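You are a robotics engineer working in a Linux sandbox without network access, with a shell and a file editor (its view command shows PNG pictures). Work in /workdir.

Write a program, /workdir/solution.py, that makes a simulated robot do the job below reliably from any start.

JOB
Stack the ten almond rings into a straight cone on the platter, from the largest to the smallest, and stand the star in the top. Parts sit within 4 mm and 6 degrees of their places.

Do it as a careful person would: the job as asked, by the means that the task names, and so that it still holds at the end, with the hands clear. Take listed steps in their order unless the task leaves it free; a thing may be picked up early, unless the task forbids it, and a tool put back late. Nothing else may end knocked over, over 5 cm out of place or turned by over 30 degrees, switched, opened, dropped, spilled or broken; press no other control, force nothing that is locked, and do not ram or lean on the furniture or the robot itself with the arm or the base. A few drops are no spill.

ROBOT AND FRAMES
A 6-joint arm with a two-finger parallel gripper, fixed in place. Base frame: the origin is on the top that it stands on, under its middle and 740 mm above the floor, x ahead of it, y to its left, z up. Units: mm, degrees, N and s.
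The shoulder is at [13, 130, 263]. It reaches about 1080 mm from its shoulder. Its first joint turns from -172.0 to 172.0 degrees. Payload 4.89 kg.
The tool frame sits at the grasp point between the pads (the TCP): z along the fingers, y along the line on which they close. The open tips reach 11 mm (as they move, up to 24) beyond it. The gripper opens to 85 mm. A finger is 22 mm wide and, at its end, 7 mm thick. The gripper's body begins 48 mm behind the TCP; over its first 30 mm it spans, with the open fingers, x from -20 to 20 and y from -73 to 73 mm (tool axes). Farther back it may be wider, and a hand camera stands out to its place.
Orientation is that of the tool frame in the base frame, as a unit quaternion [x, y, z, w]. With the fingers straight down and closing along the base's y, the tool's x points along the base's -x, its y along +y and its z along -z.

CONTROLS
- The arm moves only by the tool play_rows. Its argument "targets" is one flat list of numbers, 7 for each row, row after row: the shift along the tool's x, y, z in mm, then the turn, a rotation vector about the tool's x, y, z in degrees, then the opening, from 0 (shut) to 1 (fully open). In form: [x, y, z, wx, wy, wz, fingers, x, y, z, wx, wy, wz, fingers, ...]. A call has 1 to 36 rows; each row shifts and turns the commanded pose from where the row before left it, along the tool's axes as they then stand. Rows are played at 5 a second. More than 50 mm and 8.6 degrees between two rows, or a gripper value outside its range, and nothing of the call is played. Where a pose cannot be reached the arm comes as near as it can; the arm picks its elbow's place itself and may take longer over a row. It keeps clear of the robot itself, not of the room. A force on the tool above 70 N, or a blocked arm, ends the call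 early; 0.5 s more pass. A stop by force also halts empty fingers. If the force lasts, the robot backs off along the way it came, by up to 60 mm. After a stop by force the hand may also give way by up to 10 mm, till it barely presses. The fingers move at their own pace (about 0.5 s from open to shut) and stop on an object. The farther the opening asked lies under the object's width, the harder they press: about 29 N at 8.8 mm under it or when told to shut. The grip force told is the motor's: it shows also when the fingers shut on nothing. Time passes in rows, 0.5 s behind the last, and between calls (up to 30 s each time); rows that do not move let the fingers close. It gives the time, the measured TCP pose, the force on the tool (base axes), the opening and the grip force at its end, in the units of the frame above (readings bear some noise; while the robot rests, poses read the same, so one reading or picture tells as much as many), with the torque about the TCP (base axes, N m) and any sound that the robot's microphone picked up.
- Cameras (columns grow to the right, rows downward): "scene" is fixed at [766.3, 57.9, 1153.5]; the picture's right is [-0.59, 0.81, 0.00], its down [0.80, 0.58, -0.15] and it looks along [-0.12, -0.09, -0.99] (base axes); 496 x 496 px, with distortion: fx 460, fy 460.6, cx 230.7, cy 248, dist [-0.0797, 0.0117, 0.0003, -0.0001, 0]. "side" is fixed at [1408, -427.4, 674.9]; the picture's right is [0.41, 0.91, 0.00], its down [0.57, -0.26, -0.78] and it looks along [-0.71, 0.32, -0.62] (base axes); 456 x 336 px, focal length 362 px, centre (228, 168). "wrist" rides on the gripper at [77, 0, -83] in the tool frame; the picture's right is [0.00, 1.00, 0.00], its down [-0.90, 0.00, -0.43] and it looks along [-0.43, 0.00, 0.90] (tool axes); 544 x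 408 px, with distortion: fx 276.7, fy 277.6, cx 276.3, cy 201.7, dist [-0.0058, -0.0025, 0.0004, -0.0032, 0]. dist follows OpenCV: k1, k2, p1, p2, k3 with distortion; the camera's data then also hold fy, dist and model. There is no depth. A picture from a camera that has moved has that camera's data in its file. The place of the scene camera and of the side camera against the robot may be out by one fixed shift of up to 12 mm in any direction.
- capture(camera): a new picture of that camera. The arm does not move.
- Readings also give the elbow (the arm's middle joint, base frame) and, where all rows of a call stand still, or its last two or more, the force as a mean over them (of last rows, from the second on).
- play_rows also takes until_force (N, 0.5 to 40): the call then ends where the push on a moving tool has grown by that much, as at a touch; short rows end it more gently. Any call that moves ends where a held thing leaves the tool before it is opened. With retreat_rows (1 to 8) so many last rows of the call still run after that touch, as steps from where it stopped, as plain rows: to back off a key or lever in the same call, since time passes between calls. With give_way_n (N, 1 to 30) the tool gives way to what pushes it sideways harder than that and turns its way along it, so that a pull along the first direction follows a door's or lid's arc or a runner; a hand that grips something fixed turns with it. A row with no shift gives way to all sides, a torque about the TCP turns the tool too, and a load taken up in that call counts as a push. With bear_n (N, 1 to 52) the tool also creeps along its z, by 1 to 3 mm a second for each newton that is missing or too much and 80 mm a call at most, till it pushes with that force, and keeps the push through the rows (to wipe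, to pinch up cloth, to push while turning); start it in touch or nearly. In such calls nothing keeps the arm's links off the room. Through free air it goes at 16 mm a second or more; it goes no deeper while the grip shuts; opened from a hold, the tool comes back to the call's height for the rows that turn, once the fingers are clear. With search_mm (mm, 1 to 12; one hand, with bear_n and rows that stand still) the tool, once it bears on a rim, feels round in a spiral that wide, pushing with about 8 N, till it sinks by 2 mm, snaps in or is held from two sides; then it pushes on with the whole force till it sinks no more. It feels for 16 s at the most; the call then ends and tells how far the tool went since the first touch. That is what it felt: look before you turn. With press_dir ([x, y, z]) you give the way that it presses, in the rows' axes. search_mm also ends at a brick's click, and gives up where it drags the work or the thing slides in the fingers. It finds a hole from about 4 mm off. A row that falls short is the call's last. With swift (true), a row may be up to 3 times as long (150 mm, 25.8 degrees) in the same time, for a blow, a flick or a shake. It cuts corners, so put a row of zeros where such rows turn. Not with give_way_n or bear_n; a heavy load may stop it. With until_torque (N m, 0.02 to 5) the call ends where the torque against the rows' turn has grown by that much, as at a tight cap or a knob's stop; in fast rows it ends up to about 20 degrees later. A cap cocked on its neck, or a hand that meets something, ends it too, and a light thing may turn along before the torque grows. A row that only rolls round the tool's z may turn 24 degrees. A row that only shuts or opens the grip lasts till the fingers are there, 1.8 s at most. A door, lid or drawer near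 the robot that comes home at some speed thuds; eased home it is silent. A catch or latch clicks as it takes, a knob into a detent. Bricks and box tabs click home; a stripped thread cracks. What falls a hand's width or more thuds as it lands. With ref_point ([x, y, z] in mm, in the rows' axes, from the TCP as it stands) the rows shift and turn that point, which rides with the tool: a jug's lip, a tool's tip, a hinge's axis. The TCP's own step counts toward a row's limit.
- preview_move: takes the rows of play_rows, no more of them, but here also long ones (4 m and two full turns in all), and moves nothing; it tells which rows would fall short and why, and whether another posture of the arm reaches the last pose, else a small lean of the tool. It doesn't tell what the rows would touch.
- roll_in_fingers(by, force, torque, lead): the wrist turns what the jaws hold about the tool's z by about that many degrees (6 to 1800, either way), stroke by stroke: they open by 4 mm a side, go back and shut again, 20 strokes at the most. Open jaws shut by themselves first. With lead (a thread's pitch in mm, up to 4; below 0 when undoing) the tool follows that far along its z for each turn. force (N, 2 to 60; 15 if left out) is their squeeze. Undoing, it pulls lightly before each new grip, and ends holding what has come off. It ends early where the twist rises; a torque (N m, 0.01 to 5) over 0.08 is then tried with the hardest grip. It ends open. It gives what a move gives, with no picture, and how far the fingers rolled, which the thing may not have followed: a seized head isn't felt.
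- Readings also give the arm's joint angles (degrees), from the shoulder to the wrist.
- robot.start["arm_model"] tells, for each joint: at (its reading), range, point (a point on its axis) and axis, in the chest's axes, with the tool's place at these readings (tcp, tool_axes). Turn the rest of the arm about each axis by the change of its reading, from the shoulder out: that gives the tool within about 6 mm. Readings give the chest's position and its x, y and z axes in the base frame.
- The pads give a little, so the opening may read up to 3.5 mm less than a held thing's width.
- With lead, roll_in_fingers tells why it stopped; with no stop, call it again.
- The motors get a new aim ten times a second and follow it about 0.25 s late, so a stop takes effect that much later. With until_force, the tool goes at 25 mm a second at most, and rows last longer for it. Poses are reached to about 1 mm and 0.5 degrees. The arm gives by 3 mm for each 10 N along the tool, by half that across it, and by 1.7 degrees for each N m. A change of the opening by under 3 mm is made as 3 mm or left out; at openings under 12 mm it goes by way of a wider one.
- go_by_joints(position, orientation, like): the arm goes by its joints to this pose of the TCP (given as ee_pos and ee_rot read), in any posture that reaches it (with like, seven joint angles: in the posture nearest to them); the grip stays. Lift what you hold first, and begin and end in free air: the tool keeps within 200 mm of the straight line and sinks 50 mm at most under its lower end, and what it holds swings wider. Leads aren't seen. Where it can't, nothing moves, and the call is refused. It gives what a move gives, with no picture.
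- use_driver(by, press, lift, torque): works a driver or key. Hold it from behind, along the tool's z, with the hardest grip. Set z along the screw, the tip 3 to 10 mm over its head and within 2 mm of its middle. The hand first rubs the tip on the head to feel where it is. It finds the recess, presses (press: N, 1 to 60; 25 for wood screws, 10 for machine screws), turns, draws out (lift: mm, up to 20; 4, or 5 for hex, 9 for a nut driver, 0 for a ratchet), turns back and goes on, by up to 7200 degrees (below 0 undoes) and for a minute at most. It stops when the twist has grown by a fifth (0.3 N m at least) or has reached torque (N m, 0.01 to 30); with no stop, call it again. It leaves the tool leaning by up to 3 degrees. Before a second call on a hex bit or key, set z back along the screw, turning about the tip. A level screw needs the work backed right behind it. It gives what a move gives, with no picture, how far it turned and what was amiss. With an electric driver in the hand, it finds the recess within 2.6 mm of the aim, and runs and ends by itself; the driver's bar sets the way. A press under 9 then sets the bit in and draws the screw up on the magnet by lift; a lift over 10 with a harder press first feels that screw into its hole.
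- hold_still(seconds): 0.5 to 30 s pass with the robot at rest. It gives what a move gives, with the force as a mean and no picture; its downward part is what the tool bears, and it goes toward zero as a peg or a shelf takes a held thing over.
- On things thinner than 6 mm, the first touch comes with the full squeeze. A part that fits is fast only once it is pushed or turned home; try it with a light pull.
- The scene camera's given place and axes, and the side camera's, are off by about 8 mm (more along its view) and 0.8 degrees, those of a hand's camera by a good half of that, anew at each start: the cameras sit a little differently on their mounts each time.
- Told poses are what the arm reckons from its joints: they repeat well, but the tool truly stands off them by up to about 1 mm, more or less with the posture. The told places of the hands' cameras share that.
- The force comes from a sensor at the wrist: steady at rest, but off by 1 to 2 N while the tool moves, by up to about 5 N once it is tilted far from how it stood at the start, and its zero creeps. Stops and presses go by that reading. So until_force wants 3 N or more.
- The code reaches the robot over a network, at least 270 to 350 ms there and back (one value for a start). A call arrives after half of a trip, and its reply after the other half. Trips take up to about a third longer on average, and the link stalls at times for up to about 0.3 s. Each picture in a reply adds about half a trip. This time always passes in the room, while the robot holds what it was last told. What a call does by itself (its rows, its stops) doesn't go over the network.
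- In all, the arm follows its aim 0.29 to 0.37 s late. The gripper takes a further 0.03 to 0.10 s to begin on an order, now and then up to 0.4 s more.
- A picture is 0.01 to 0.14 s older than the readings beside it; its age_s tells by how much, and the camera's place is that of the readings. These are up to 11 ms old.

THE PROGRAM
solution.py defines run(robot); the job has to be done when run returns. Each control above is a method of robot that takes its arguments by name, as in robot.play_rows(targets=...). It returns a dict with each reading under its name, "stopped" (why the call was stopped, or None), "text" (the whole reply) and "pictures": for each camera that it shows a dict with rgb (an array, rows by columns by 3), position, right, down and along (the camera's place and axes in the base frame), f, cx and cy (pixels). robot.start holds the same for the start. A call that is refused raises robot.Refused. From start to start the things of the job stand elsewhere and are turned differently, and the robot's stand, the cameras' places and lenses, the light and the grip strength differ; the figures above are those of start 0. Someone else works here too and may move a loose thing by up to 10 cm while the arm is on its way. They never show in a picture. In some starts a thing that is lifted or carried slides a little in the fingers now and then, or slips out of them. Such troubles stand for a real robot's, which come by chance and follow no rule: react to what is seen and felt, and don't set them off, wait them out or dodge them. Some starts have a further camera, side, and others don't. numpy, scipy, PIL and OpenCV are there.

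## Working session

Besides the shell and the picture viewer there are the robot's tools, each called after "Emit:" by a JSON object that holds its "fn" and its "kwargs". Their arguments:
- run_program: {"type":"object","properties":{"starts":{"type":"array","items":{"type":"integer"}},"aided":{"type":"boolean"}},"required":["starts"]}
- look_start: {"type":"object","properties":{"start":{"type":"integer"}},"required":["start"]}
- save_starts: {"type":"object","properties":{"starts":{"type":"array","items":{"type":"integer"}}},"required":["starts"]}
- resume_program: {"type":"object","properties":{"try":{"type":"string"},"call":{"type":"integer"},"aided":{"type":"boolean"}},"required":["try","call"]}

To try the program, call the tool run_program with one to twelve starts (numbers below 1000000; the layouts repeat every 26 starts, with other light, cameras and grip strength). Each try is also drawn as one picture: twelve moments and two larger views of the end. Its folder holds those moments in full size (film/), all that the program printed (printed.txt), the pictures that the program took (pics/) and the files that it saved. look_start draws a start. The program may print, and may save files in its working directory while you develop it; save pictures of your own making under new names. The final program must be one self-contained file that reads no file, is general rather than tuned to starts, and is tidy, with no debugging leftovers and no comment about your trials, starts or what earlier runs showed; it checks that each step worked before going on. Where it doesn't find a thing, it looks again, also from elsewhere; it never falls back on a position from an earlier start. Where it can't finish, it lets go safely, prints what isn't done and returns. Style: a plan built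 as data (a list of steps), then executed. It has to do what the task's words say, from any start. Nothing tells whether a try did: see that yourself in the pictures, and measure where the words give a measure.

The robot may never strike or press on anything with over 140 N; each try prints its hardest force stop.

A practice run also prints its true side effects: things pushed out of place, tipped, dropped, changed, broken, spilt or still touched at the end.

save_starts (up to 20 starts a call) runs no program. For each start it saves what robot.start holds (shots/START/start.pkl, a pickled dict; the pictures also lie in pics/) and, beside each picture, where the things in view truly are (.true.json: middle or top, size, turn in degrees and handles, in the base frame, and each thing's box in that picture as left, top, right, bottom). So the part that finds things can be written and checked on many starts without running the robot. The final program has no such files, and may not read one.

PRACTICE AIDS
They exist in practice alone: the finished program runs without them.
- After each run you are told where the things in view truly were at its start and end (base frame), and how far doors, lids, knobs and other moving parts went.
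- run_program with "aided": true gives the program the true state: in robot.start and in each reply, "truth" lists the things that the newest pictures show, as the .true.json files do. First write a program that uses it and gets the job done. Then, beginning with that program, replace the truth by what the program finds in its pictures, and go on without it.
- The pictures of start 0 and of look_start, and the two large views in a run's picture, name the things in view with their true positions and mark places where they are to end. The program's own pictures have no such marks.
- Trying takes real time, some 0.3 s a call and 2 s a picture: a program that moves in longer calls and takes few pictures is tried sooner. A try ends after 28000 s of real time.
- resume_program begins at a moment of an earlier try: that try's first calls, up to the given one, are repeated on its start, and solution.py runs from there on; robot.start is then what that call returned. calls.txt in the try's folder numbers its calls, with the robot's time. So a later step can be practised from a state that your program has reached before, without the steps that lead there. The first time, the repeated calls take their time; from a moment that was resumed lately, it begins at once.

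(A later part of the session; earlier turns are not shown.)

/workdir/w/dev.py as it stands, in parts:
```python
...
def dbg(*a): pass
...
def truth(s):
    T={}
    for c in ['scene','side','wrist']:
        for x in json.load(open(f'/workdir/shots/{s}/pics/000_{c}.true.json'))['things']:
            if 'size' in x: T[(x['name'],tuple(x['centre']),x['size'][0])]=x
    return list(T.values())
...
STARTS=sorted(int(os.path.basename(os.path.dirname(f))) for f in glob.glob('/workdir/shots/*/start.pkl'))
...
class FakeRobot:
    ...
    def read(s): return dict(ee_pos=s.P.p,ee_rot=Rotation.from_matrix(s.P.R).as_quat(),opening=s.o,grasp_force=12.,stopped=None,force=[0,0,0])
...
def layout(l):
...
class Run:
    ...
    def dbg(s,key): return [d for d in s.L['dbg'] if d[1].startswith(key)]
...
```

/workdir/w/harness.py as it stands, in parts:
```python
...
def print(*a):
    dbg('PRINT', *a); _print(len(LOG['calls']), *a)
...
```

```bash
cd /workdir; sed -n 291,560p w/parts/60_job.py; cat w/harness.py; cat w/dev.py
```

```text
            fit = fit_outline(views + [view], outline, pose, slack, (4, 2.5, 2))
            here = fit_outline([view], outline, fit.pose, np.full(6, 0.01), (3,))
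            dbg("hover", here, fit)  # DBG
            if here.support < 0.3:
                raise Trouble("it has been moved")
            pose = self.room.parts[part] = fit.pose
        hand = compose(pose, grasp.hand)
        if part != TOPPER:
            hand = Pose(hand.p, arm.pose.R)
        dbg("grasp", hand.p, round(angle_between(hand.R[:, 2], -UP)), grasp.width)  # DBG
        arm.slide(shifted(hand, (height - 12) * way))
        if arm.creep(hand) > 2.0:
            self.blocked.append(hand)
            raise Trouble("a finger came down on something")
        if apart(arm.pose.p, hand.p) > 1.2:
            arm.slide(Pose(at_height(hand.p, arm.pose.p[2]), hand.R))
            dbg("trim", arm.pose.p - hand.p)  # DBG
        self.grip(part, grasp)
        self.held = Held(part, centred(compose(inverse(arm.pose), pose), part, grasp), grasp, pose)
        del self.room.parts[part]
        arm.load = placed(part_spheres(part), self.held.pose)
        arm.slide(shifted(arm.pose, 55 * way), 12.0)

    def grip(self, part, grasp):
        """Close the fingers, a little tighter or looser each time, till the squeeze is firm but gentle."""
        wanted = SQUEEZE + FIRMER * (part in self.slipped)
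        pinch, stiffness = (4.5, 2.5) if grasp.width == part else (2.3, 4.5)
        pinch += (wanted - SQUEEZE) / stiffness
        for attempt in range(6):
            self.arm.open_to(grasp.width - pinch)
            force = self.arm.reading["grasp_force"]
            dbg("grip", round(pinch, 1), self.arm.reading["opening"], force)  # DBG
            if abs(force - wanted) < SQUEEZE_SPAN or part == TOPPER and force > wanted:
                return
            self.arm.open_to(grasp.opening)
            if force < 1 and attempt > 1:
                break
            pinch += np.clip((wanted - force) / stiffness, -2.0, 9.0 / stiffness) * 0.75 ** attempt
        raise Trouble("the fingers found nothing")

    def check_hold(self):
        """Take note if the held part has slid in the fingers; lay a ring down if it hangs from them."""
        part, hand = self.held.part, self.arm.pose
        if self.arm.reading["grasp_force"] < 2:
            raise Trouble("it is no longer in the fingers")
        expected = compose(hand, self.held.pose)
        fit = fit_in_hand(self.arm.picture(), part, self.held.grasp, hand, expected)
        dbg("inhand", expected, fit)  # DBG
        sure = fit.support > 0.5
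        if sure and np.linalg.norm((fit.pose.p - expected.p) * [1, 1, 0.6]) > 2.2:
            self.held = self.held._replace(pose=compose(inverse(hand), fit.pose))
        if part != TOPPER and (tilt_of(fit.pose) > LEVEL or not sure) and self.slipped.count(part) < 2:
            self.slipped.append(part)
            self.set_aside()
            raise Trouble("it has swung in the fingers")

    def seating(self):
        """The hand's poses that seat the held part; without any, the part is laid down."""
        hands = self.placings(self.held)
        if not hands:
            self.set_aside()
            raise Trouble("it cannot be seated as it is held")
        return hands

    def place(self, allowance):
        """Set the held part on the cone, aiming off by the allowance, which is given in the hand's axes."""
        arm, part = self.arm, self.held.part
        sunk = PEG_LENGTH if part == TOPPER else 0.0
        hands = self.seating()
        hand = hands[arm.travel([shifted(hand, self.staging(part, self.held.origin)) for hand in hands])]
        self.check_hold()
        axes = swing(hand.R @ self.held.pose.R[:, 2], UP) @ hand.R @ self.held.pose.R

        def seated():
            return compose(Pose(self.survey.seat(part) + hand.R @ allowance * [1, 1, 0], axes), inverse(self.held.pose))

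        arm.travel([raised(seated(), sunk + 28)], tight=True)
        if not self.survey.track_platter(arm.picture()):
            self.survey.look_at_cone()
            arm.travel([raised(seated(), sunk + 28)], tight=True)
        arm.slide(raised(seated(), max(8, sunk + 4)), 8.0)
        short = arm.creep(raised(seated(), -2.5)) - 2.5
        dbg("down", round(short, 1), arm.reading["force"], compose(arm.pose, self.held.pose))  # DBG
        if part == TOPPER and short > 8.5:
            arm.slide(raised(arm.pose, 40))
            self.set_aside()
            raise Trouble("the peg has not gone in")
        self.release()

    def release(self):
        arm = self.arm
        self.room.parts[self.held.part] = compose(arm.pose, self.held.pose)
        opening, self.held, arm.load = self.held.grasp.opening, None, np.zeros((0, 4))
        arm.open_to(opening)
        arm.slide(raised(arm.pose, 75), 15.0)

    def resting_places(self):
        """Poses on the sheets, where rings were, in which the held part can be laid down and taken again."""
        part, in_hand, grasp, origin = self.held
        axes = origin.R if part == TOPPER else swing(origin.R[:, 2], UP) @ origin.R
        spheres = placed(part_spheres(part), Pose(np.zeros(3), axes))
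        height = SHEET_TOP - (spheres[:, 2] - spheres[:, 3]).min() if part == TOPPER else RING_REST
        topper = self.room.parts.get(TOPPER)
        homes = [spot for _, spot in sorted(self.survey.homes.items(), reverse=True)
                 if not topper or apart(spot, topper.p) > DIAMETERS[0] / 2 + STAR_RADIUS]
        for spot, yaw in itertools.product(homes, (0, 60, -60, 120, -120, 180)):
            there = Pose(at_height(spot, height), turn(UP, yaw) @ axes)
            hand = compose(there, inverse(in_hand))
            load = np.vstack([hand_spheres(grasp.opening), self.arm.load])
            room = self.room.clearances(stacked_poses([raised(hand, z) for z in (0, 20, 40, 60)]), load, -10.0)
            if (room.min(1) > [5, ARM_MARGIN, 3]).all() and self.seating_grasps(part, there):
                yield there

    def set_aside(self):
        """Lay the held part down on a free place, or else where it was taken from."""
        there = next(self.resting_places(), self.held.origin)
        hand = compose(there, inverse(self.held.pose))
        dbg("aside", there, hand)  # DBG
        self.arm.travel([raised(hand, 60)], tight=True)
        self.arm.slide(raised(hand, 25))
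        self.arm.creep(raised(hand, -8))
        self.release()

    def move_aside(self, part, views):
        """Take a part with any hold, and lay it down on a free place."""
        pose = self.room.parts[part]
        grasps = collar_grasps(pose) + fetching_grasps(pose) if part == TOPPER else ring_grasps(part, MOVING_LEANS)
        self.pick(part, self.ranked(grasps, part, pose), views)
        self.set_aside()

    def take(self, part):
        """Pick a part up with a hold that can seat it; one that lies awkwardly is first moved aside."""
        if self.held:
            self.set_aside()
        for _ in range(4):
            views = self.survey.measure(part, self.in_doubt)
            grasps = self.seating_grasps(part, self.room.parts[part])
            if not grasps:
                self.move_aside(part, views)
            if self.in_doubt:
                self.check_cone()
            elif grasps:
                self.pick(part, grasps, views)
                return
        raise Trouble("there is no good way to take it")

    def stack(self, diameter):
        """Put a ring on the cone, and set it again with the same hold till it lies in the middle."""
        self.take(diameter)
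        _, _, grasp, origin = self.held
        allowance = np.zeros(3)
        for again in range(4):
            if again:
                self.pick(diameter, [grasp], [])
                self.held = self.held._replace(origin=origin)
            self.place(allowance)
            axes = self.arm.pose.R
            miss = self.survey.check_ring(diameter)
            if np.linalg.norm(miss) < SEATED:
                self.stacked.append(diameter)
                return
            allowance -= miss @ axes * [0.5, 0.8, 0.5]
        raise Trouble("it will not stay in the middle")

    def crown(self, part):
        """Stand the topper in the top ring, and see that it is upright and all the way in."""
        self.take(part)
        self.place(np.zeros(3))
        pose, _ = self.survey.sight_topper(self.survey.seat(part))
        dbg("crown", Pose(self.survey.seat(part), np.eye(3)), pose)  # DBG
        if not pose:
            raise Trouble("the star is not on the cone")
        self.room.parts[part] = pose
        collar = at_height(self.room.platter.p, seat_height(part) + COLLAR_TOP)
        if np.linalg.norm(pose.p + COLLAR_TOP * pose.R[:, 2] - collar) > ASTRAY or tilt_of(pose) > LEVEL:
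            raise Trouble("the star is not straight in the top")
        self.stacked.append(part)

    def check_cone(self):
        """See that no ring has been pushed off its place; if one has, take the cone down as far as that."""
        astray = self.survey.rings_astray()
        if self.in_doubt and self.stacked and self.stacked[-1] != TOPPER:
            top = self.stacked.pop()
            if np.linalg.norm(self.survey.check_ring(top)) > NUDGED:
                astray.append(top)
            self.stacked.append(top)
        if not astray:
            self.in_doubt = False
            return
        while astray[0] in self.stacked:
            part = self.stacked.pop()
            if part != TOPPER:
                self.survey.check_ring(part)
            self.move_aside(part, [])
        raise Trouble(f"the {astray[0]} mm ring had left its place")

    def recover(self):
        """After a trouble: note where a lost part fell, and lift the hand clear."""
        arm = self.arm
        self.in_doubt = bool(self.survey.homes)
        if self.held and arm.reading["grasp_force"] < 2:
            part, fallen = self.held.part, compose(arm.pose, self.held.pose)
            dbg("lost", part, fallen)  # DBG
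            self.slipped.append(part)
            self.room.parts[part] = Pose(at_height(fallen.p, RING_REST), np.eye(3))
            self.held, arm.load = None, np.zeros((0, 4))
        with suppress(Trouble):
            arm.slide(raised(arm.pose, max(25, 110 - arm.pose.p[2])), 15.0)

    def retire(self):
        """Lay down whatever is still held, at a pinch straight below, and take the hand well clear."""
        if self.held:
            with suppress(Trouble):
                self.set_aside()
        if self.held:
            self.arm.creep(Pose(at_height(self.arm.pose.p, 0), self.arm.pose.R))
            self.release()
        if self.room.card:
            self.arm.look(self.room.platter.p, 480, 0)


# ---------------------------------------------------------------- the plan

Step = namedtuple("Step", "text action arguments part", defaults=((), None))


def make_plan(job):
    plan = [
        Step("lift the hand above the table", job.rise),
        Step("find the platter", job.survey.find_platter),
        Step("find the card and the table", job.survey.find_card),
        Step("calibrate the hand camera", job.survey.calibrate, (CLOSE_SIGHTS, band_outline)),
        Step("find the loose parts", job.survey.map_table),
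    ]
    for part in DIAMETERS + [TOPPER]:
        if part == TOPPER:
            plan.append(Step("stand the star in the top", job.crown, (part,), part))
        else:
            plan.append(Step(f"stack the {part} mm ring", job.stack, (part,), part))
        if part in CONE_CHECKS:
            plan.append(Step("check that the cone is straight", job.check_cone))
    return plan + [Step("take the hand clear", job.retire)]


def run(robot):
    """Work through the plan; after a setback, go on from the first part that is not on the cone."""
    job = Job(robot)
    plan = make_plan(job)
    setbacks = (Trouble, robot.Refused, *BAD_FITS)
    number, failures = 0, [0] * len(plan)
    while number < len(plan) and failures[number] < ATTEMPTS:
        step = plan[number]
        try:
            step.action(*step.arguments)
            number += 1
        except setbacks as trouble:
            print(f"{step.text}: {trouble}")
            isinstance(trouble, BAD_FITS) and print(_tb.format_exc()[-900:])  # DBG
            failures[number] += 1
            job.recover()
            undone = [k for k, other in enumerate(plan) if other.part and other.part not in job.stacked]
            number = min([number] + undone)
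    if number == len(plan):
        print("The cone is stacked and the star stands in its top.")
        return
    with suppress(*setbacks):
        job.retire()
    print("Not done: " + "; ".join(step.text for step in plan[number:]))

import pickle as _pickle, traceback as _tb, time as _time
LOG = {'calls': [], 'dbg': []}
def _fmt(a):
    if isinstance(a, Fit): return '<%s s%.2f v%.2f>' % (_fmt(a.pose), a.support, a.seen)
    if isinstance(a, Pose): return '%s t%.1f' % (_fmt(a.p), angle_between(a.R[:, 2], UP))
    if isinstance(a, (np.ndarray, list)) and len(a) and not isinstance(a[0], str) and 'topper' not in list(map(str, a)): return '[' + ' '.join('%.1f' % x if abs(x) >= 1 else '%.2f' % x for x in a) + ']'
    return str(a)
def dbg(*a):
    LOG['dbg'].append((len(LOG['calls']), ' '.join(_fmt(x) for x in a), [tuple(x) if isinstance(x, Pose) else (tuple(x.pose) if isinstance(x, Fit) and x.pose else None) for x in a]))
_print = print
def print(*a):
    dbg('PRINT', *a); _print(len(LOG['calls']), *a)
class _Spy:
    def __init__(s, robot): s._r = robot; s.start = robot.start; s.Refused = robot.Refused
    def __getattr__(s, name):
        def call(**k):
            r = getattr(s._r, name)(**k)
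            LOG['calls'].append((name, k, {x: y for x, y in r.items() if x != 'pictures'}))
            return r
        return call
_run = run
def run(robot):
    LOG['start'] = {x: y for x, y in robot.start.items() if x != 'pictures'}
    try:
        (globals().get('dev_run') or _run)(_Spy(robot))
    except Exception:
        print(_tb.format_exc()[-900:])
    finally:
        _pickle.dump(LOG, open('log.pkl', 'wb'))
        open('dbg.txt', 'w').write('\n'.join('%d %s' % d[:2] for d in LOG['dbg']) + '\n')
import sys,glob,pickle,json,os,time
sys.path.insert(0,'/workdir/w')
from mont import *
def dbg(*a): pass
for f in sorted(glob.glob('/workdir/w/parts/*.py')): exec(compile(open(f).read(),f,'exec'))
np.set_printoptions(precision=2,suppress=True,linewidth=170)
def truth(s):
    T={}
    for c in ['scene','side','wrist']:
        for x in json.load(open(f'/workdir/shots/{s}/pics/000_{c}.true.json'))['things']:
            if 'size' in x: T[(x['name'],tuple(x['centre']),x['size'][0])]=x
    return list(T.values())
def pick(T,n,size=None):
    r=[t for t in T if t['name'].startswith(n) and (size is None or t['size'][0]==size)]
    return r[0] if r else None
STARTS=sorted(int(os.path.basename(os.path.dirname(f))) for f in glob.glob('/workdir/shots/*/start.pkl'))
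def load_views(path):
    L=pickle.load(open(path,'rb')); V={}
    A=heading(np.arange(0,360,4.)); Tn=heading(np.arange(0,360,4.)+90)
    for tag,pic,p,q,o,_ in L['pics']:
        v=View(pic); v.mask_hand(Pose(np.array(p),Rotation.from_quat(q).as_matrix()),o); V.setdefault(tag,[]).append(v)
    c=pick(L['things'],'red')['centre']; x=np.array([0,0,0,0,0,0,c[0],c[1],12.4])
    for reach in (12,8,4,3,3):
        tr=[trace(v,v.red,x[6:9]+89.3*A,Tn,-A,reach,0.05,ridge=5) for v in V['platter']]
        def res(x):
            for v in V['platter']: v.correct(x[:6])
            return np.concatenate([softened(misses(t,x[6:9]+89.3*A)) for t in tr])
        x=least_squares(res,x).x
    for vs in V.values():
        for v in vs: v.correct(x[:6])
    return L,V,x
def zoom(v,c,r,pts=(),size=480):
    u=v.project(np.array(c,float)); k=size/(2*r*v.pixels_per_mm(np.array(c,float))); M=np.array([[k,0,size/2-k*u[0]],[0,k,size/2-k*u[1]]])
    I=cv2.warpAffine(np.ascontiguousarray(v.lens['rgb'][:,:,::-1]),M,(size,size),flags=cv2.INTER_CUBIC)
    for px,col in pts:
        for q in px: cv2.circle(I,tuple(int(a*16) for a in (M@[q[0],q[1],1])),16,col,-1,cv2.LINE_AA,4)
    return I
def load_log(path):
    L=pickle.load(open(path,'rb')); V={}; TT={}
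    for tag,pic,p,q,o,tr in L['pics']:
        v=View(pic); v.mask_hand(Pose(np.array(p),Rotation.from_quat(q).as_matrix()),o); V.setdefault(tag,[]).append(v)
        for t in (tr or []):
            if 'size' in t: TT[(t['name'],tuple(t['centre']),t['size'][0])]=t
    for t in L['things']:
        if 'size' in t: TT[(t['name'],tuple(t['centre']),t['size'][0])]=t
    return list(TT.values()),V
def drawn(v,groups=()):
    I=np.ascontiguousarray(np.asarray(v.lens['rgb'])[:,:,::-1]).copy()
    for c in cv2.findContours((v.clear<.5).astype(np.uint8),cv2.RETR_LIST,cv2.CHAIN_APPROX_NONE)[0]: cv2.polylines(I,[c],True,(255,0,255))
    for pts,col in groups:
        for q in v.project(np.array(pts,float)):
            if abs(q).max()<2000: cv2.circle(I,tuple(int(a*16) for a in q),20,col,-1,cv2.LINE_AA,4)
    return I
def true_room(T,room):
    pl=at_height(pick(T,'red')['centre'],0); room.platter=Pose(pl,np.eye(3)); room.floor=32.
    L=pick(T,'lea')
    if L: room.card=Pose(at_height(L['centre'],0),turn(UP,L['yaw']))
    room.table=true_table(pl,L['yaw'])
    for D in DIAMETERS:
        t=pick(T,'alm',D)
        if t: room.parts[D]=Pose(at_height(t['centre'],10.5),np.eye(3))
    room.parts[TOPPER]=true_topper(pick(T,'star'))
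def true_table(pl,yaw):
    R=turn(UP,45*round(yaw/45)); u,w,_=pl@R; wr=round((-w-135-285)/50)*50+285
    return Pose(R@[u,-wr,0],R)
def true_topper(t):
    R=turn(UP,t['yaw'])@turn([1,0,0],t['tilt']) if t['tilt']!=83 else turn(UP,135)@turn([1,0,0],83)@turn(UP,80); return Pose(np.array(t['centre'])-33*R[:,2],R)
class FakeRobot:
    Refused=ValueError
    def __init__(s,p=(450,100,400)):
        s.P=Pose(np.array(p,float),hand_axes(0)); s.o=85.; s.start=s.read(); s.rows=0
    def read(s): return dict(ee_pos=s.P.p,ee_rot=Rotation.from_matrix(s.P.R).as_quat(),opening=s.o,grasp_force=12.,stopped=None,force=[0,0,0])
    def play_rows(s,targets,**k):
        for r in np.reshape(targets,(-1,7)):
            assert np.linalg.norm(r[:3])<=50 and np.linalg.norm(r[3:6])<=8.6,r
            s.P=compose(s.P,Pose(r[:3],turn(r[3:6],1))); s.o=r[6]*85; s.rows+=1
        return s.read()
CARDS={0:(368,-348,133),12:(500,267,41)}
def layout(l):
    T={}
    for s in (l+26,l):
        if s in STARTS:
            for t in truth(s): T[(t['name'],t['size'][0])]=t
    T=list(T.values())
    if not pick(T,'lea'):
        pl=np.array(pick(T,'red')['centre']); x,y,yaw=CARDS.get(l,(pl[0]-185,pl[1]-185,135))
        T.append(dict(name='leaflet',centre=[x,y,133],yaw=yaw,size=[420]))
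    return T
class Run:
    def __init__(s,d):
        s.d=d if os.path.isdir(d) else sorted(glob.glob('/workdir/runs/*_start%s'%d))[-1]; s.L=pickle.load(open(s.d+'/log.pkl','rb')); s.calls=s.L['calls']
        caps=[k+1 for k,c in enumerate(s.calls) if c[0]=='capture']
        fs=[f for f in sorted(glob.glob(s.d+'/pics/*.png'),key=lambda f:int(os.path.basename(f).split('_')[0])) if not os.path.basename(f).startswith('000')]
        s.pic=dict(zip(caps,[f for f in fs if f.endswith('wrist.png')][-len(caps):]))
        cal=[d for d in s.L['dbg'] if d[1].startswith('cal')]
        s.mount=np.array(cal[-1][1].split('[')[1].split(']')[0].split(),float) if cal else np.zeros(6)
        m=[d for d in s.L['dbg'] if d[1].startswith('mount')]
        if m: s.mount=m[-1][2][1][0]; s.platter=Pose(*m[-1][2][2])
    def reading(s,n): return next((c[2] for c in s.calls[:n][::-1] if 'ee_pos' in c[2]),s.L['start'])
    def hand(s,n): r=s.reading(n); return Pose(np.array(r['ee_pos']),Rotation.from_quat(r['ee_rot']).as_matrix())
    def view(s,n):
        f=s.pic[n]; p=json.load(open(f[:-4]+'.json')); p['rgb']=cv2.imread(f)[:,:,::-1]; v=View(p); v.correct(s.mount); v.mask_hand(s.hand(n),s.reading(n)['opening']); return v
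    def true(s,n,name,size=None):
        for c in s.calls[:n][::-1]:
            t=pick([t for t in c[2].get('truth',[]) if 'size' in t],name,size)
            if t: return t
    def dbg(s,key): return [d for d in s.L['dbg'] if d[1].startswith(key)]
def outline_pts(v,outline,pose): return np.vstack([pose.p+g[1]@pose.R.T for g in outline(v,pose)])
def exact_mount(r):
    if r.dbg('mount'): return r
    d=r.dbg('cal')[-1]; ns=[n for n in sorted(r.pic) if n<=d[0]][-6:]; vs=[r.view(n) for n in ns]
    for v in vs: v.correct(r.mount)
    c=np.array(d[1].split('[')[2].split(']')[0].split(),float)
    r.mount,r.platter,_=calibrate(vs,Pose(c,np.eye(3)),band_outline); return r
def gained(rgb,g):
    lin=(np.asarray(rgb,np.float32)/255)**2.2*g
    return np.clip(255*lin**(1/2.2)+0.5,0,255).astype(np.uint8)
def gview(r,n,g):
    f=r.pic[n]; p=json.load(open(f[:-4]+'.json')); p['rgb']=gained(cv2.imread(f)[:,:,::-1],g); v=View(p); v.correct(r.mount); v.mask_hand(r.hand(n),r.reading(n)['opening']); return v
```

```bash
cd /workdir; ls runs/036_start363; cat runs/036_start363/printed.txt; head -40 runs/036_start363/dbg.txt; grep -n "cone" runs/036_start363/dbg.txt
```

```text
calls.txt
dbg.txt
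film
film.png
log.pkl
pics
printed.txt
solution.py
303 The cone is stacked and the star stands in its top.
13 cal [-5.0 3.6 -0.16 0.49 0.44 0.18] [529.2 -66.5 0.20] [0.16 0.11 0.04 0.14 0.06]
13 mount [-5.0 3.6 -0.16 0.49 0.44 0.18] t0.0 [529.2 -66.5 0.20] t0.0
13 flat <[349.5 -256.4 0.20] t0.0 s0.91 v0.53>
13 flat <[429.0 -171.5 0.20] t0.0 s0.90 v0.60>
25 cal [-4.7 5.2 -2.3 0.53 0.50 -0.31] [529.2 -66.0 0.32] [0.12 0.05 0.04 0.06 0.11 0.07]
25 mount [-4.7 5.2 -2.3 0.53 0.50 -0.31] t0.0 [529.2 -66.0 0.32] t0.0
29 map [122, 82, 102, 132, 52, 'topper', 112, 72, 92, 62, 142]
31 flatring <[760.5 -336.2 11.3] t0.6 s0.93 v1.00>
31 meas 142 [760.5 -336.2 11.3] t0.6
34 hover <[760.5 -336.2 11.1] t0.6 s0.86 v0.73> <[760.5 -336.2 11.1] t0.6 s0.91 v0.87>
34 grasp [792.0 -281.2 31.3] 1 15.0
36 low [0.48 -0.31 0.09] [-0.30 0.30 0.10] None
37 grip 2.3 14.3 3.3
39 grip 4.3 14.0 8.4
41 grip 5.1 14.0 10.0
44 inhand [636.7 -192.8 63.3] t0.1 <[637.7 -193.5 63.9] t1.4 s0.85 v0.51>
46 plat <[528.9 -65.8 0.32] t0.0 s0.76 v0.54>
48 low [0.78 -0.30 3.0] [-0.20 0.60 0.50] row's line, as far along as the tool got
48 down 0.4 [-0.20 0.60 0.50] [529.7 -66.1 15.0] t0.1
52 plat <[529.1 -66.0 0.32] t0.0 s1.00 v0.88>
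52 check <[530.9 -66.9 14.5] t0.0 s1.00 v1.00> 2.0
54 flatring <[247.7 139.5 11.0] t0.3 s0.93 v0.99>
54 meas 132 [247.7 139.5 11.0] t0.3
57 hover <[247.7 139.6 10.7] t0.4 s0.91 v0.73> <[247.7 139.6 10.7] t0.4 s0.92 v0.87>
57 grasp [278.4 189.3 31.7] 5 15.0
59 low [1.1 -0.64 0.03] [-0.30 0.90 0.80] None
60 trim [-0.51 0.06 -0.57]
61 grip 2.3 15.6 6.4
63 grip 3.8 15.1 8.7
65 grip 4.5 15.1 11.2
68 inhand [399.2 29.2 74.4] t0.3 <[399.5 29.8 74.8] t1.2 s0.82 v0.57>
70 plat <[529.3 -65.8 0.32] t0.0 s0.69 v0.66>
72 low [-0.27 -0.07 2.9] [-0.20 0.80 1.4] row's line, as far along as the tool got
72 down 0.4 [-0.20 0.80 1.4] [529.0 -65.9 27.9] t0.1
76 plat <[529.1 -65.9 0.32] t0.0 s1.00 v0.87>
76 check <[529.2 -65.5 27.5] t0.0 s1.00 v1.00> 0.4
78 flatring <[467.9 159.8 10.6] t0.7 s0.93 v1.00>
78 meas 122 [467.9 159.8 10.6] t0.7
81 hover <[467.9 159.9 10.7] t0.7 s0.88 v0.76> <[467.9 159.9 10.7] t0.7 s0.90 v0.88>
81 grasp [514.2 133.4 31.0] 1 15.0
65:128 cone <[529.0 -65.9 0.45] t0.0 s0.70 v1.00> <[530.7 -67.4 15.7] t0.0 s0.60 v1.00> <[528.5 -66.3 27.5] t0.0 s0.86 v1.00> <[528.3 -67.0 40.8] t0.0 s0.91 v1.00> <[527.8 -67.1 53.8] t0.0 s0.93 v1.00>
105:197 cone <[529.1 -66.0 0.40] t0.0 s0.70 v1.00> <[530.9 -67.6 15.9] t0.0 s0.60 v1.00> <[528.9 -66.6 27.4] t0.0 s0.79 v1.00> <[528.6 -67.0 40.8] t0.0 s0.85 v1.00> <[528.3 -67.1 53.8] t0.0 s0.90 v1.00> <[529.2 -66.6 66.7] t0.0 s0.94 v1.00> <[528.9 -68.4 79.7] t0.0 s0.95 v1.00> <[529.5 -67.7 92.7] t0.0 s0.99 v1.00>
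146:268 cone <[529.1 -66.0 0.39] t0.0 s0.71 v1.00> <[530.9 -67.6 16.1] t0.0 s0.61 v1.00> <[528.8 -66.6 27.3] t0.0 s0.84 v1.00> <[528.6 -67.1 40.7] t0.0 s0.84 v1.00> <[528.1 -67.2 53.8] t0.0 s0.84 v1.00> <[529.2 -66.6 66.7] t0.0 s0.91 v1.00> <[529.2 -68.3 79.6] t0.0 s0.95 v1.00> <[529.3 -68.2 92.7] t0.0 s0.96 v1.00> <[530.1 -67.1 105.7] t0.0 s1.00 v1.00> <[530.4 -67.1 118.7] t0.0 s1.00 v1.00> <[529.0 -68.6 131.6] t0.0 s0.97 v1.00>
159:301 cone <[529.1 -65.8 0.55] t0.0 s0.71 v1.00> <[531.0 -67.1 16.3] t0.0 s0.59 v1.00> <[528.6 -66.3 27.3] t0.0 s0.81 v1.00> <[528.5 -67.0 40.9] t0.0 s0.86 v1.00> <[528.3 -67.0 53.8] t0.0 s0.84 v1.00> <[529.2 -66.4 66.8] t0.0 s0.89 v1.00> <[529.2 -67.8 79.8] t0.0 s0.95 v1.00> <[529.4 -67.9 92.8] t0.0 s0.94 v1.00> <[530.3 -66.7 105.8] t0.0 s0.97 v1.00> <[530.4 -66.6 118.9] t0.0 s1.00 v1.00> <[529.0 -67.8 131.8] t0.0 s0.97 v1.00>
160:303 PRINT The cone is stacked and the star stands in its top.
```

```bash
cd /workdir; cat runs/036_start524/printed.txt; grep -n -B14 -A24 "left the tool" runs/036_start524/dbg.txt | cut -c1-220; echo ------; cat runs/036_start576/printed.txt; grep -n -B14 -A20 "left the tool" runs/036_start576/dbg.txt | cut -c1-220
```

```text
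202 stack the 72 mm ring: stopped in row 5: the held thing left the tool; the commanded pose is now the measured one
238 stack the 72 mm ring: the fingers found nothing
363 The cone is stacked and the star stands in its top.
95-175 down 0.1 [-0.30 0.00 0.80] [402.9 -373.8 92.5] t0.1
96-179 plat <[402.8 -373.9 0.15] t0.0 s1.00 v0.98>
97-179 check <[402.6 -373.1 92.5] t0.0 s1.00 v1.00> 0.8
98-185 cone <[402.6 -373.9 0.34] t0.0 s0.68 v1.00> <[402.0 -373.2 15.8] t0.0 s0.60 v1.00> <[402.8 -374.4 27.5] t0.0 s0.78 v1.00> <[402.4 -374.1 40.7] t0.0 s0.77 v1.00> <[403.3 -374.8 53.6] t0.0 s0.89 v1.00> <[402.2 -374.
99-187 flatring <[550.4 -817.2 9.9] t0.3 s0.91 v1.00>
100-187 meas 72 [550.4 -817.2 9.9] t0.3
101-190 hover <[550.3 -817.5 9.2] t4.6 s0.86 v1.00> <[550.3 -817.5 9.2] t4.6 s0.89 v1.00>
102-190 grasp [549.3 -816.6 22.3] 10 72
103-192 low [-0.49 -0.10 0.44] [1.0 0.50 0.10] None
104-193 grip 4.5 68.9 2.9
105-195 grip 8.1 66.4 9.1
106-197 grip 9.3 65.6 8.7
107-199 grip 10.2 64.9 8.7
108-201 grip 11.0 64.5 10.3
109:202 PRINT stack the 72 mm ring: stopped in row 5: the held thing left the tool; the commanded pose is now the measured one
110-202 lost 72 [548.1 -816.2 55.8] t5.0
111-205 flatring <[546.1 -823.6 8.2] t4.2 s0.88 v1.00>
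112-213 askew <[546.1 -823.6 8.9] t5.7 s0.89 v0.91> <[545.9 -823.1 9.8] t5.7 s0.79 v1.00>
113-213 meas 72 [545.9 -823.1 9.8] t5.7
114-219 cone <[402.4 -373.9 0.10] t0.0 s0.68 v1.00> <[401.9 -372.9 15.6] t0.0 s0.62 v1.00> <[402.8 -374.0 27.5] t0.0 s0.80 v1.00> <[402.0 -373.9 40.5] t0.0 s0.86 v1.00> <[403.0 -374.8 53.4] t0.0 s0.90 v1.00> <[402.1 -374
115-221 plat <[402.6 -373.8 0.15] t0.0 s1.00 v1.00>
116-221 check <[402.4 -373.2 92.5] t0.0 s1.00 v1.00> 0.6
117-223 flatring <[545.9 -822.8 9.9] t0.2 s0.89 v1.00>
118-223 meas 72 [545.9 -822.8 9.9] t0.2
119-226 hover <[545.9 -823.0 8.7] t4.4 s0.86 v1.00> <[545.9 -823.0 8.7] t4.4 s0.89 v1.00>
120-226 grasp [544.8 -822.1 21.7] 10 72
121-228 low [-0.50 0.25 -0.21] [0.80 0.20 -0.40] None
122-229 grip 6.1 67.5 4.6
123-231 grip 9.7 65.1 8.5
124-233 grip 12.2 63.1 12.8
125-235 grip 13.2 57.6 2.7
126-237 grip 14.7 57.2 0.4
127-238 PRINT stack the 72 mm ring: the fingers found nothing
128-241 flatring <[543.3 -831.6 8.0] t3.9 s0.86 v1.00>
129-249 askew <[543.5 -831.6 8.4] t5.5 s0.92 v0.92> <[543.2 -831.2 9.2] t5.1 s0.79 v1.00>
130-249 meas 72 [543.2 -831.2 9.2] t5.1
131-255 cone <[402.5 -373.9 0.26] t0.0 s0.68 v1.00> <[401.9 -372.9 15.8] t0.0 s0.62 v1.00> <[402.7 -374.1 27.6] t0.0 s0.82 v1.00> <[402.0 -373.8 40.7] t0.0 s0.79 v1.00> <[403.0 -374.6 53.6] t0.0 s0.90 v1.00> <[401.9 -374
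132-257 plat <[402.5 -374.1 0.15] t0.0 s1.00 v1.00>
133-257 check <[402.3 -373.4 92.5] t0.0 s1.00 v1.00> 0.7
------
199 stack the 72 mm ring: stopped in row 1: the held thing left the tool; the commanded pose is now the measured one
237 stack the 72 mm ring: the fingers found nothing
366 The cone is stacked and the star stands in its top.
94-173 grip 3.1 16.0 12.0
95-176 inhand [452.9 -247.1 141.3] t0.1 <[455.1 -248.1 142.2] t1.1 s0.78 v0.52>
96-178 plat <[402.9 -373.3 0.62] t0.0 s0.78 v0.84>
97-180 low [0.64 -0.57 3.5] [0.10 -0.80 1.0] row's line, as far along as the tool got
98-180 down 0.9 [0.10 -0.80 1.0] [403.6 -374.0 93.3] t0.5
99-184 plat <[402.8 -373.2 0.62] t0.0 s1.00 v0.97>
100-184 check <[402.4 -372.8 92.5] t0.0 s1.00 v1.00> 0.5
101-190 cone <[402.6 -373.0 0.19] t0.0 s0.69 v1.00> <[402.7 -372.9 15.6] t0.0 s0.61 v1.00> <[402.6 -373.1 27.6] t0.0 s0.89 v1.00> <[401.4 -373.3 40.5] t0.0 s0.95 v1.00> <[402.5 -373.2 53.5] t0.0 s0.99 v1.00> <[402.5 -372
102-192 flatring <[550.9 -816.1 10.3] t0.2 s0.93 v1.00>
103-192 meas 72 [550.9 -816.1 10.3] t0.2
104-195 hover <[550.8 -816.6 9.6] t5.0 s0.87 v1.00> <[550.8 -816.6 9.6] t5.0 s0.90 v1.00>
105-195 grasp [549.9 -815.7 22.6] 10 72
106-197 low [0.43 -0.59 0.76] [-0.50 -1.7 0.20] None
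107-198 grip 4.5 65.6 16.1
108:199 PRINT stack the 72 mm ring: stopped in row 1: the held thing left the tool; the commanded pose is now the measured one
109-199 lost 72 [550.1 -816.4 15.2] t4.9
110-202 flatring <[550.8 -818.7 8.1] t3.5 s0.89 v1.00>
111-210 askew <[551.3 -818.7 8.8] t6.1 s0.78 v0.88> <[550.8 -818.4 9.7] t6.2 s0.80 v1.00>
112-210 meas 72 [550.8 -818.4 9.7] t6.2
113-216 cone <[402.6 -372.9 0.18] t0.0 s0.69 v1.00> <[402.6 -372.9 15.6] t0.0 s0.62 v1.00> <[402.5 -373.2 27.5] t0.0 s0.90 v1.00> <[401.3 -373.4 40.4] t0.0 s0.94 v1.00> <[402.3 -373.1 53.5] t0.0 s1.00 v1.00> <[402.6 -372
114-218 plat <[402.7 -372.7 0.62] t0.0 s1.00 v1.00>
115-218 check <[402.1 -372.4 92.5] t0.0 s1.00 v1.00> 0.7
116-220 flatring <[550.4 -817.6 10.2] t0.3 s0.91 v1.00>
117-220 meas 72 [550.4 -817.6 10.2] t0.3
118-223 hover <[550.3 -818.0 9.7] t4.7 s0.88 v1.00> <[550.3 -818.0 9.7] t4.7 s0.91 v1.00>
119-223 grasp [549.3 -817.1 22.7] 10 72
120-225 low [-0.43 0.55 -0.43] [-0.80 -1.9 0.10] None
121-226 grip 6.1 67.7 4.7
122-228 grip 9.7 66.0 10.9
123-230 grip 11.5 65.3 12.1
124-232 grip 12.6 63.6 11.5
125-234 grip 13.6 60.9 5.0
126-236 grip 14.7 58.1 0.6
127-237 PRINT stack the 72 mm ring: the fingers found nothing
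128-240 flatring <[549.7 -825.3 8.5] t4.7 s0.88 v1.00>
```

```bash
cd /workdir; sed -n 133,175p runs/036_start524/dbg.txt | cut -c1-200; echo; sed -n 128,165p runs/036_start576/dbg.txt | cut -c1-200; python3 - <<'E'
exec(open('/workdir/w/dev.py').read())
for t in layout(4): print({k:v for k,v in t.items() if k!='box'})
E
```

```text
257 check <[402.3 -373.4 92.5] t0.0 s1.00 v1.00> 0.7
259 flatring <[543.2 -830.8 9.4] t0.2 s0.92 v1.00>
259 meas 72 [543.2 -830.8 9.4] t0.2
262 hover <[543.1 -831.2 8.9] t3.1 s0.86 v1.00> <[543.1 -831.2 8.9] t3.1 s0.89 v1.00>
262 grasp [543.1 -831.3 22.5] 15 72
264 low [0.22 -0.12 0.60] [1.2 1.3 -0.80] None
265 grip 6.1 68.0 5.5
267 grip 9.7 66.0 13.2
269 grip 10.8 65.6 17.2
272 inhand [441.3 -498.4 153.4] t0.1 <[438.7 -498.9 152.6] t2.2 s0.91 v0.87>
274 plat <[402.4 -373.9 0.15] t0.0 s0.69 v0.80>
276 low [0.18 -0.25 2.1] [0.10 0.10 0.20] row's line, as far along as the tool got
276 down -0.4 [0.10 0.10 0.20] [402.7 -374.1 105.1] t0.4
280 plat <[402.7 -374.1 0.15] t0.0 s1.00 v1.00>
280 check <[403.0 -374.1 105.5] t0.0 s1.00 v1.00> 0.4
282 flatring <[536.1 -694.9 10.7] t1.2 s0.90 v1.00>
282 meas 62 [536.1 -694.9 10.7] t1.2
285 hover <[536.1 -694.8 10.0] t1.4 s0.87 v1.00> <[536.1 -694.8 10.0] t1.4 s0.89 v1.00>
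285 grasp [535.7 -694.8 24.0] 1 62
287 low [-0.74 -0.35 -0.20] [-0.10 0.30 -0.20] None
288 grip 4.5 59.2 3.9
290 grip 8.1 57.2 13.3
293 inhand [451.7 -490.5 165.9] t0.2 <[451.2 -490.1 166.4] t1.1 s0.84 v0.84>
295 plat <[402.2 -373.9 0.15] t0.0 s0.76 v0.99>
297 low [-0.27 0.20 1.7] [-0.10 -0.10 0.80] row's line, as far along as the tool got
297 down -0.8 [-0.10 -0.10 0.80] [402.0 -373.6 117.7] t0.2
301 plat <[402.7 -374.0 0.15] t0.0 s1.00 v1.00>
301 check <[402.1 -373.8 118.5] t0.0 s1.00 v1.00> 0.6
303 flatring <[391.7 -29.5 11.1] t1.1 s0.87 v1.00>
303 meas 52 [391.7 -29.5 11.1] t1.1
306 hover <[391.7 -29.5 10.3] t1.6 s0.89 v1.00> <[391.7 -29.5 10.3] t1.6 s0.88 v1.00>
306 grasp [392.7 -29.4 27.5] 4 52
308 low [0.56 -0.16 -0.17] [-0.40 -0.20 0.20] None
309 grip 4.5 49.5 6.1
311 grip 7.3 48.4 13.4
314 inhand [399.4 -253.5 179.4] t0.2 <[398.5 -253.5 180.7] t0.2 s0.89 v0.83>
316 plat <[402.5 -373.9 0.15] t0.0 s0.78 v0.92>
318 low [0.04 -0.03 2.1] [-0.30 0.50 0.40] row's line, as far along as the tool got
318 down -0.4 [-0.30 0.50 0.40] [402.5 -374.0 131.1] t0.1
322 plat <[402.7 -373.8 0.15] t0.0 s1.00 v1.00>
322 check <[402.6 -373.9 131.5] t0.0 s1.00 v1.00> 0.2
328 cone <[402.4 -374.0 0.01] t0.0 s0.70 v1.00> <[401.8 -372.9 15.6] t0.0 s0.57 v1.00> <[402.3 -374.0 27.2] t0.0 s0.74 v1.00> <[401.7 -374.0 40.4] t0.0 s0.72 v1.00> <[402.6 -374.6 53.2] t0.0 s0.88 v1.
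334 star <[587.0 58.0 3.8] t0.1 s0.93 v1.00>

240 flatring <[549.7 -825.3 8.5] t4.7 s0.88 v1.00>
248 askew <[550.3 -825.6 8.5] t6.0 s0.77 v0.86> <[549.8 -825.0 9.5] t5.5 s0.81 v1.00>
248 meas 72 [549.8 -825.0 9.5] t5.5
254 cone <[402.6 -373.1 0.19] t0.0 s0.69 v1.00> <[402.8 -373.0 15.6] t0.0 s0.64 v1.00> <[402.9 -373.3 27.6] t0.0 s0.89 v1.00> <[401.7 -373.3 40.6] t0.0 s0.90 v1.00> <[402.7 -373.3 53.6] t0.0 s1.00 v1.
256 plat <[402.9 -372.9 0.62] t0.0 s1.00 v1.00>
256 check <[402.3 -372.6 92.5] t0.0 s1.00 v1.00> 0.7
258 flatring <[549.4 -824.3 10.2] t0.2 s0.94 v1.00>
258 meas 72 [549.4 -824.3 10.2] t0.2
261 hover <[549.3 -824.9 9.4] t4.6 s0.84 v1.00> <[549.3 -824.9 9.4] t4.6 s0.89 v1.00>
261 grasp [549.3 -825.3 22.9] 15 72
263 low [-0.02 0.15 0.45] [-1.2 -2.2 -0.50] None
264 grip 6.1 67.7 4.6
266 grip 9.7 66.3 10.8
268 grip 11.6 66.0 12.7
270 grip 12.5 65.6 13.7
273 inhand [442.6 -497.6 153.2] t0.2 <[441.0 -498.9 153.1] t0.4 s0.88 v0.87>
275 plat <[402.8 -373.3 0.62] t0.0 s0.72 v0.80>
277 low [0.46 -0.46 2.7] [-0.90 -0.80 0.40] row's line, as far along as the tool got
277 down 0.2 [-0.90 -0.80 0.40] [403.2 -373.7 105.7] t0.2
281 plat <[402.9 -372.6 0.62] t0.0 s1.00 v1.00>
281 check <[401.9 -373.9 105.5] t0.0 s1.00 v1.00> 1.6
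283 flatring <[536.9 -694.1 11.4] t0.9 s0.89 v1.00>
283 meas 62 [536.9 -694.1 11.4] t0.9
286 hover <[537.0 -694.0 10.0] t1.4 s0.88 v1.00> <[537.0 -694.0 10.0] t1.4 s0.89 v1.00>
286 grasp [536.7 -694.1 24.0] 1 62
288 low [0.23 -0.29 0.29] [0.00 -0.60 -0.60] None
289 grip 4.5 59.8 4.7
291 grip 7.8 58.5 11.3
294 inhand [451.4 -488.7 166.6] t0.1 <[451.1 -489.3 166.8] t0.4 s0.90 v0.85>
296 plat <[402.7 -373.2 0.62] t0.0 s0.78 v0.97>
298 low [0.14 -0.07 2.0] [-0.60 -0.30 -0.40] row's line, as far along as the tool got
298 down -0.5 [-0.60 -0.30 -0.40] [402.9 -373.2 118.0] t0.2
302 plat <[402.6 -372.7 0.62] t0.0 s1.00 v1.00>
302 check <[402.7 -372.7 118.5] t0.0 s1.00 v1.00> 0.1
304 flatring <[391.2 -28.4 11.4] t1.4 s0.89 v1.00>
304 meas 52 [391.2 -28.4 11.4] t1.4
307 hover <[391.1 -28.5 11.1] t1.8 s0.90 v1.00> <[391.1 -28.5 11.1] t1.8 s0.89 v1.00>
307 grasp [392.1 -28.4 28.3] 4 52
{'name': 'red rimmed platter', 'centre': [402.0, -374.0, 7.0], 'size': [190.0, 190.0, 15.0], 'yaw': 2.0, 'tilt': 0, 'foot_top_z': [0.0, 15.0]}
{'name': 'almond ring', 'centre': [400.0, -725.0, 10.0], 'size': [142.0, 142.0, 13.0], 'yaw': 90.0, 'tilt': 0, 'foot_top_z': [4.0, 17.0]}
{'name': 'almond ring', 'centre': [391.0, -29.0, 10.0], 'size': [132.0, 132.0, 13.0], 'yaw': 132.0, 'tilt': 0, 'foot_top_z': [4.0, 17.0]}
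{'name': 'almond ring', 'centre': [564.0, -167.0, 10.0], 'size': [122.0, 122.0, 13.0], 'yaw': 169.0, 'tilt': 0, 'foot_top_z': [4.0, 17.0]}
{'name': 'almond ring', 'centre': [390.0, -568.0, 10.0], 'size': [112.0, 112.0, 13.0], 'yaw': -159.0, 'tilt': 0, 'foot_top_z': [4.0, 17.0]}
{'name': 'almond ring', 'centre': [400.0, -186.0, 10.0], 'size': [102.0, 102.0, 13.0], 'yaw': -117.0, 'tilt': 0, 'foot_top_z': [4.0, 17.0]}
{'name': 'almond ring', 'centre': [605.0, -589.0, 10.0], 'size': [92.0, 92.0, 13.0], 'yaw': 105.0, 'tilt': 0, 'foot_top_z': [4.0, 17.0]}
{'name': 'almond ring', 'centre': [535.0, -34.0, 10.0], 'size': [82.0, 82.0, 13.0], 'yaw': -43.0, 'tilt': 0, 'foot_top_z': [4.0, 17.0]}
{'name': 'almond ring', 'centre': [550.0, -818.0, 9.0], 'size': [72.0, 72.0, 13.0], 'yaw': 41.0, 'tilt': 5, 'foot_top_z': [-1.0, 20.0]}
{'name': 'almond ring', 'centre': [536.0, -695.0, 10.0], 'size': [62.0, 62.0, 13.0], 'yaw': -177.0, 'tilt': 0, 'foot_top_z': [4.0, 17.0]}
{'name': 'almond ring', 'centre': [391.0, -29.0, 10.0], 'size': [52.0, 52.0, 13.0], 'yaw': 68.0, 'tilt': 0, 'foot_top_z': [4.0, 17.0]}
{'name': 'star topper', 'centre': [587.0, 58.0, 37.0], 'size': [42.0, 34.0, 66.0], 'yaw': -150.0, 'tilt': 0, 'foot_top_z': [4.0, 70.0]}
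{'name': 'lined cookie sheet', 'centre': [472.0, -95.0, 7.0], 'size': [300.0, 320.0, 14.0], 'yaw': 95.0, 'tilt': 0, 'foot_top_z': [0.0, 14.0]}
{'name': 'leaflet', 'centre': [164.0, -356.0, 133.0], 'size': [420.0, 193.0, 265.0], 'yaw': 87.0, 'tilt': 0, 'foot_top_z': [0.0, 265.0]}
```

```bash
cd /workdir; for d in runs/03[1-6]_start*; do echo "$d $(grep -E '^[0-9]+ (grasp .* (72|62|52)$)' $d/dbg.txt | awk '{print $(NF-1)"/"$NF}' | tr '\n' ' ') | $(grep -c . $d/printed.txt) $(grep -E 'the (72|62|52) mm' $d/printed.txt | cut -c1-70 | tr '\n' ';')"; done
```

```text
runs/031_start312 10/72 0/62 20/52  | 1 
runs/031_start313 37/72 0/72 0/62 5/52  | 1 
runs/031_start314 1/72 1/62 4/52  | 1 
runs/031_start315 3/72 1/62 4/52  | 1 
runs/031_start316 10/72 1/62 1/52  | 2 
runs/031_start317 1/72 1/62 28/52 1/52  | 2 
runs/031_start318 3/72 0/62 19/52  | 2 
runs/031_start319 1/72 0/62 11/52  | 1 
runs/031_start320 5/72 1/62 14/52  | 1 
runs/031_start321 3/72 1/62 1/52  | 1 
runs/031_start322 10/72 0/62 4/52  | 4 
runs/031_start323 6/72 1/62 19/52 20/52  | 3 294 stack the 52 mm ring: stopped in row 3: the held thing left the to;
runs/032_start324 3/72 1/62 0/52  | 9 
runs/032_start325 1/72 0/62 11/52  | 1 
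runs/032_start326 1/72 1/62 10/52  | 1 
runs/032_start327 5/72 0/62 10/52  | 2 
runs/032_start328 10/72 0/62 15/52 0/52 0/62 0/72 1/72 8/72 67/72 62/72 58/72  | 10 354 check that the cone is straight: the 72 mm ring had left its place;394 stack the 72 mm ring: the ring is not on the cone;417 stack the 72 mm ring: the fingers found nothing;440 stack the 72 mm ring: the fingers found nothing;461 stack the 72 mm ring: the fingers found nothing;482 stack the 72 mm ring: the fingers found nothing;493 stack the 72 mm ring: there is no way to grip it;510 stack the 72 mm ring: a finger came down on something;521 stack the 72 mm ring: there is no way to grip it;524 Not done: stack the 72 mm ring; stack the 62 mm ring; stack the 52;
runs/032_start330 0/72 1/72 0/62 10/52  | 2 201 stack the 72 mm ring: the fingers found nothing;
runs/032_start331 5/72 9/62 9/52  | 1 
runs/032_start332 3/72 1/62 11/52  | 1 
runs/032_start333 10/72 5/62 1/52  | 1 
runs/032_start334 0/72 0/62 21/52  | 2 
runs/032_start335 5/72 0/62 9/52  | 1 
runs/033_start324 3/72 1/62 0/52  | 3 
runs/033_start336 10/72 2/62 1/52  | 1 
runs/033_start337 3/72 0/62 15/52  | 1 
runs/033_start350 3/72 0/62 1/52  | 1 
runs/033_start355 42/72 1/72 0/62 1/52  | 2 
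runs/033_start376 3/72 0/62 0/52  | 3 
runs/033_start402 3/72 0/62 0/52  | 1 
runs/034_start328 10/72 1/62 20/52 0/52 0/62 0/72 1/72 0/62 1/52  | 6 
runs/034_start341 2/72 1/62 4/52 5/52 0/52 0/62 0/72 2/72 2/62 1/52  | 4 236 stack the 52 mm ring: a finger came down on something;
runs/034_start342  | 10 9 Not done: find the platter; find the card and the table; calibrate t;
runs/034_start345 0/72 1/62 11/52 0/52 0/62 0/72 6/72 1/62 1/52  | 3 
runs/034_start347 3/72 2/62 1/52 0/52 0/62 0/72 1/72 1/62 1/52  | 5 
runs/036_start272 3/72 1/72 0/62 1/52  | 3 226 stack the 72 mm ring: stopped in row 2: the held thing left the to;
runs/036_start342 10/72 0/62 1/52  | 1 
runs/036_start363 3/72 1/62 15/52  | 1 
runs/036_start364 10/72 0/62 20/52  | 2 
runs/036_start365 37/72 0/72 0/62 5/52  | 2 
runs/036_start366 0/72 1/62 1/52 0/52 5/52  | 4 255 stack the 52 mm ring: it has been moved;388 stand the star in the top: the 52 mm ring had left its place;
runs/036_start367 3/72 1/62 4/52  | 1 
runs/036_start394 10/72 10/72 0/62 0/52 2/52  | 2 249 stack the 52 mm ring: stopped in row 2: the held thing left the to;
runs/036_start524 10/72 10/72 15/72 1/62 4/52  | 3 202 stack the 72 mm ring: stopped in row 5: the held thing left the to;238 stack the 72 mm ring: the fingers found nothing;
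runs/036_start576 10/72 10/72 15/72 1/62 4/52  | 3 199 stack the 72 mm ring: stopped in row 1: the held thing left the to;237 stack the 72 mm ring: the fingers found nothing;
```

```bash
cd /workdir; python3 - <<'E'
exec(open('/workdir/w/dev.py').read())
for s in STARTS:
    r=[(t['size'][0],t['tilt'],t['centre']) for t in truth(s) if t['name'].startswith('alm') and t['tilt']>0]
    if r: print(s,s%26,r)
import re
for d in sorted(glob.glob('/workdir/runs/03[1-6]_start*')):
    L=[l for l in open(d+'/dbg.txt')]
    out=[]
    for i,l in enumerate(L):
        if ' hover ' in l and 'topper' not in L[i-1]:
            t=float(re.findall(r' t([\d.]+)',l)[-1])
            if t>2.2: out.append((L[i-1].split()[2] if 'meas' in L[i-1] else '?',t,L[i+1].split()[-1]))
    if out: print(d[-12:],int(d.split('start')[1])%26,out)
E
```

```text
0 0 [(72.0, 5, [970.0, -298.0, 10.0])]
1 1 [(72.0, 5, [1078.0, -201.0, 10.0])]
3 3 [(72.0, 5, [943.0, -99.0, 9.0])]
4 4 [(72.0, 5, [550.0, -818.0, 9.0])]
6 6 [(72.0, 6, [925.0, -221.0, 10.0])]
9 9 [(72.0, 5, [458.0, -441.0, 10.0])]
12 12 [(72.0, 5, [412.0, -431.0, 10.0])]
18 18 [(92.0, 5, [912.0, -237.0, 10.0])]
20 20 [(72.0, 5, [917.0, -239.0, 9.0])]
25 25 [(72.0, 6, [937.0, -173.0, 10.0])]
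26 0 [(72.0, 5, [970.0, -298.0, 10.0])]
29 3 [(72.0, 5, [943.0, -99.0, 9.0])]
30 4 [(72.0, 5, [550.0, -817.0, 9.0])]
32 6 [(72.0, 6, [925.0, -221.0, 10.0])]
35 9 [(72.0, 5, [458.0, -441.0, 10.0])]
116 12 [(72.0, 5, [412.0, -431.0, 10.0])]
142 12 [(72.0, 5, [412.0, -431.0, 10.0])]
168 12 [(72.0, 5, [412.0, -431.0, 10.0])]
194 12 [(72.0, 5, [412.0, -431.0, 10.0])]
220 12 [(72.0, 5, [412.0, -431.0, 10.0])]
246 12 [(72.0, 5, [412.0, -431.0, 10.0])]
272 12 [(72.0, 5, [412.0, -431.0, 10.0])]
298 12 [(72.0, 5, [412.0, -431.0, 10.0])]
368 4 [(72.0, 5, [550.0, -817.0, 9.0])]
394 4 [(72.0, 5, [550.0, -818.0, 9.0])]
420 4 [(72.0, 5, [550.0, -817.0, 9.0])]
446 4 [(72.0, 5, [550.0, -818.0, 9.0])]
472 4 [(72.0, 5, [550.0, -817.0, 9.0])]
498 4 [(72.0, 5, [550.0, -817.0, 9.0])]
524 4 [(72.0, 5, [550.0, -817.0, 9.0])]
550 4 [(72.0, 5, [550.0, -817.0, 9.0])]
576 4 [(72.0, 5, [550.0, -817.0, 9.0])]
602 4 [(72.0, 5, [550.0, -817.0, 9.0])]
628 4 [(72.0, 5, [550.0, -817.0, 9.0])]
654 4 [(72.0, 5, [550.0, -817.0, 9.0])]
031_start312 0 [('72', 5.5, '72')]
031_start313 1 [('72', 6.3, '72')]
031_start315 3 [('72', 4.2, '72')]
031_start316 4 [('72', 4.5, '72')]
031_start318 6 [('72', 6.0, '72')]
031_start321 9 [('72', 6.1, '72')]
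032_start324 12 [('72', 4.9, '72')]
032_start330 18 [('92', 5.2, '15.0')]
032_start332 20 [('72', 4.9, '72')]
033_start324 12 [('72', 5.1, '72')]
033_start337 25 [('72', 5.1, '72')]
033_start350 12 [('72', 5.4, '72')]
033_start376 12 [('72', 5.1, '72')]
033_start402 12 [('72', 5.3, '72')]
034_start328 16 [('122', 4.7, '15.0')]
034_start341 3 [('72', 4.5, '72'), ('62', 3.2, '62')]
034_start347 9 [('72', 4.7, '72'), ('112', 2.8, '15.0')]
036_start272 12 [('72', 5.6, '72')]
036_start342 4 [('72', 5.0, '72')]
036_start363 25 [('72', 5.4, '72'), ('52', 2.4, '52')]
036_start364 0 [('72', 5.2, '72')]
036_start365 1 [('72', 6.0, '72')]
036_start367 3 [('72', 4.6, '72')]
036_start394 4 [('72', 4.5, '72'), ('52', 2.9, '52')]
036_start524 4 [('72', 4.6, '72'), ('72', 4.4, '72'), ('72', 3.1, '72')]
036_start576 4 [('72', 5.0, '72'), ('72', 4.7, '72'), ('72', 4.6, '72')]
```

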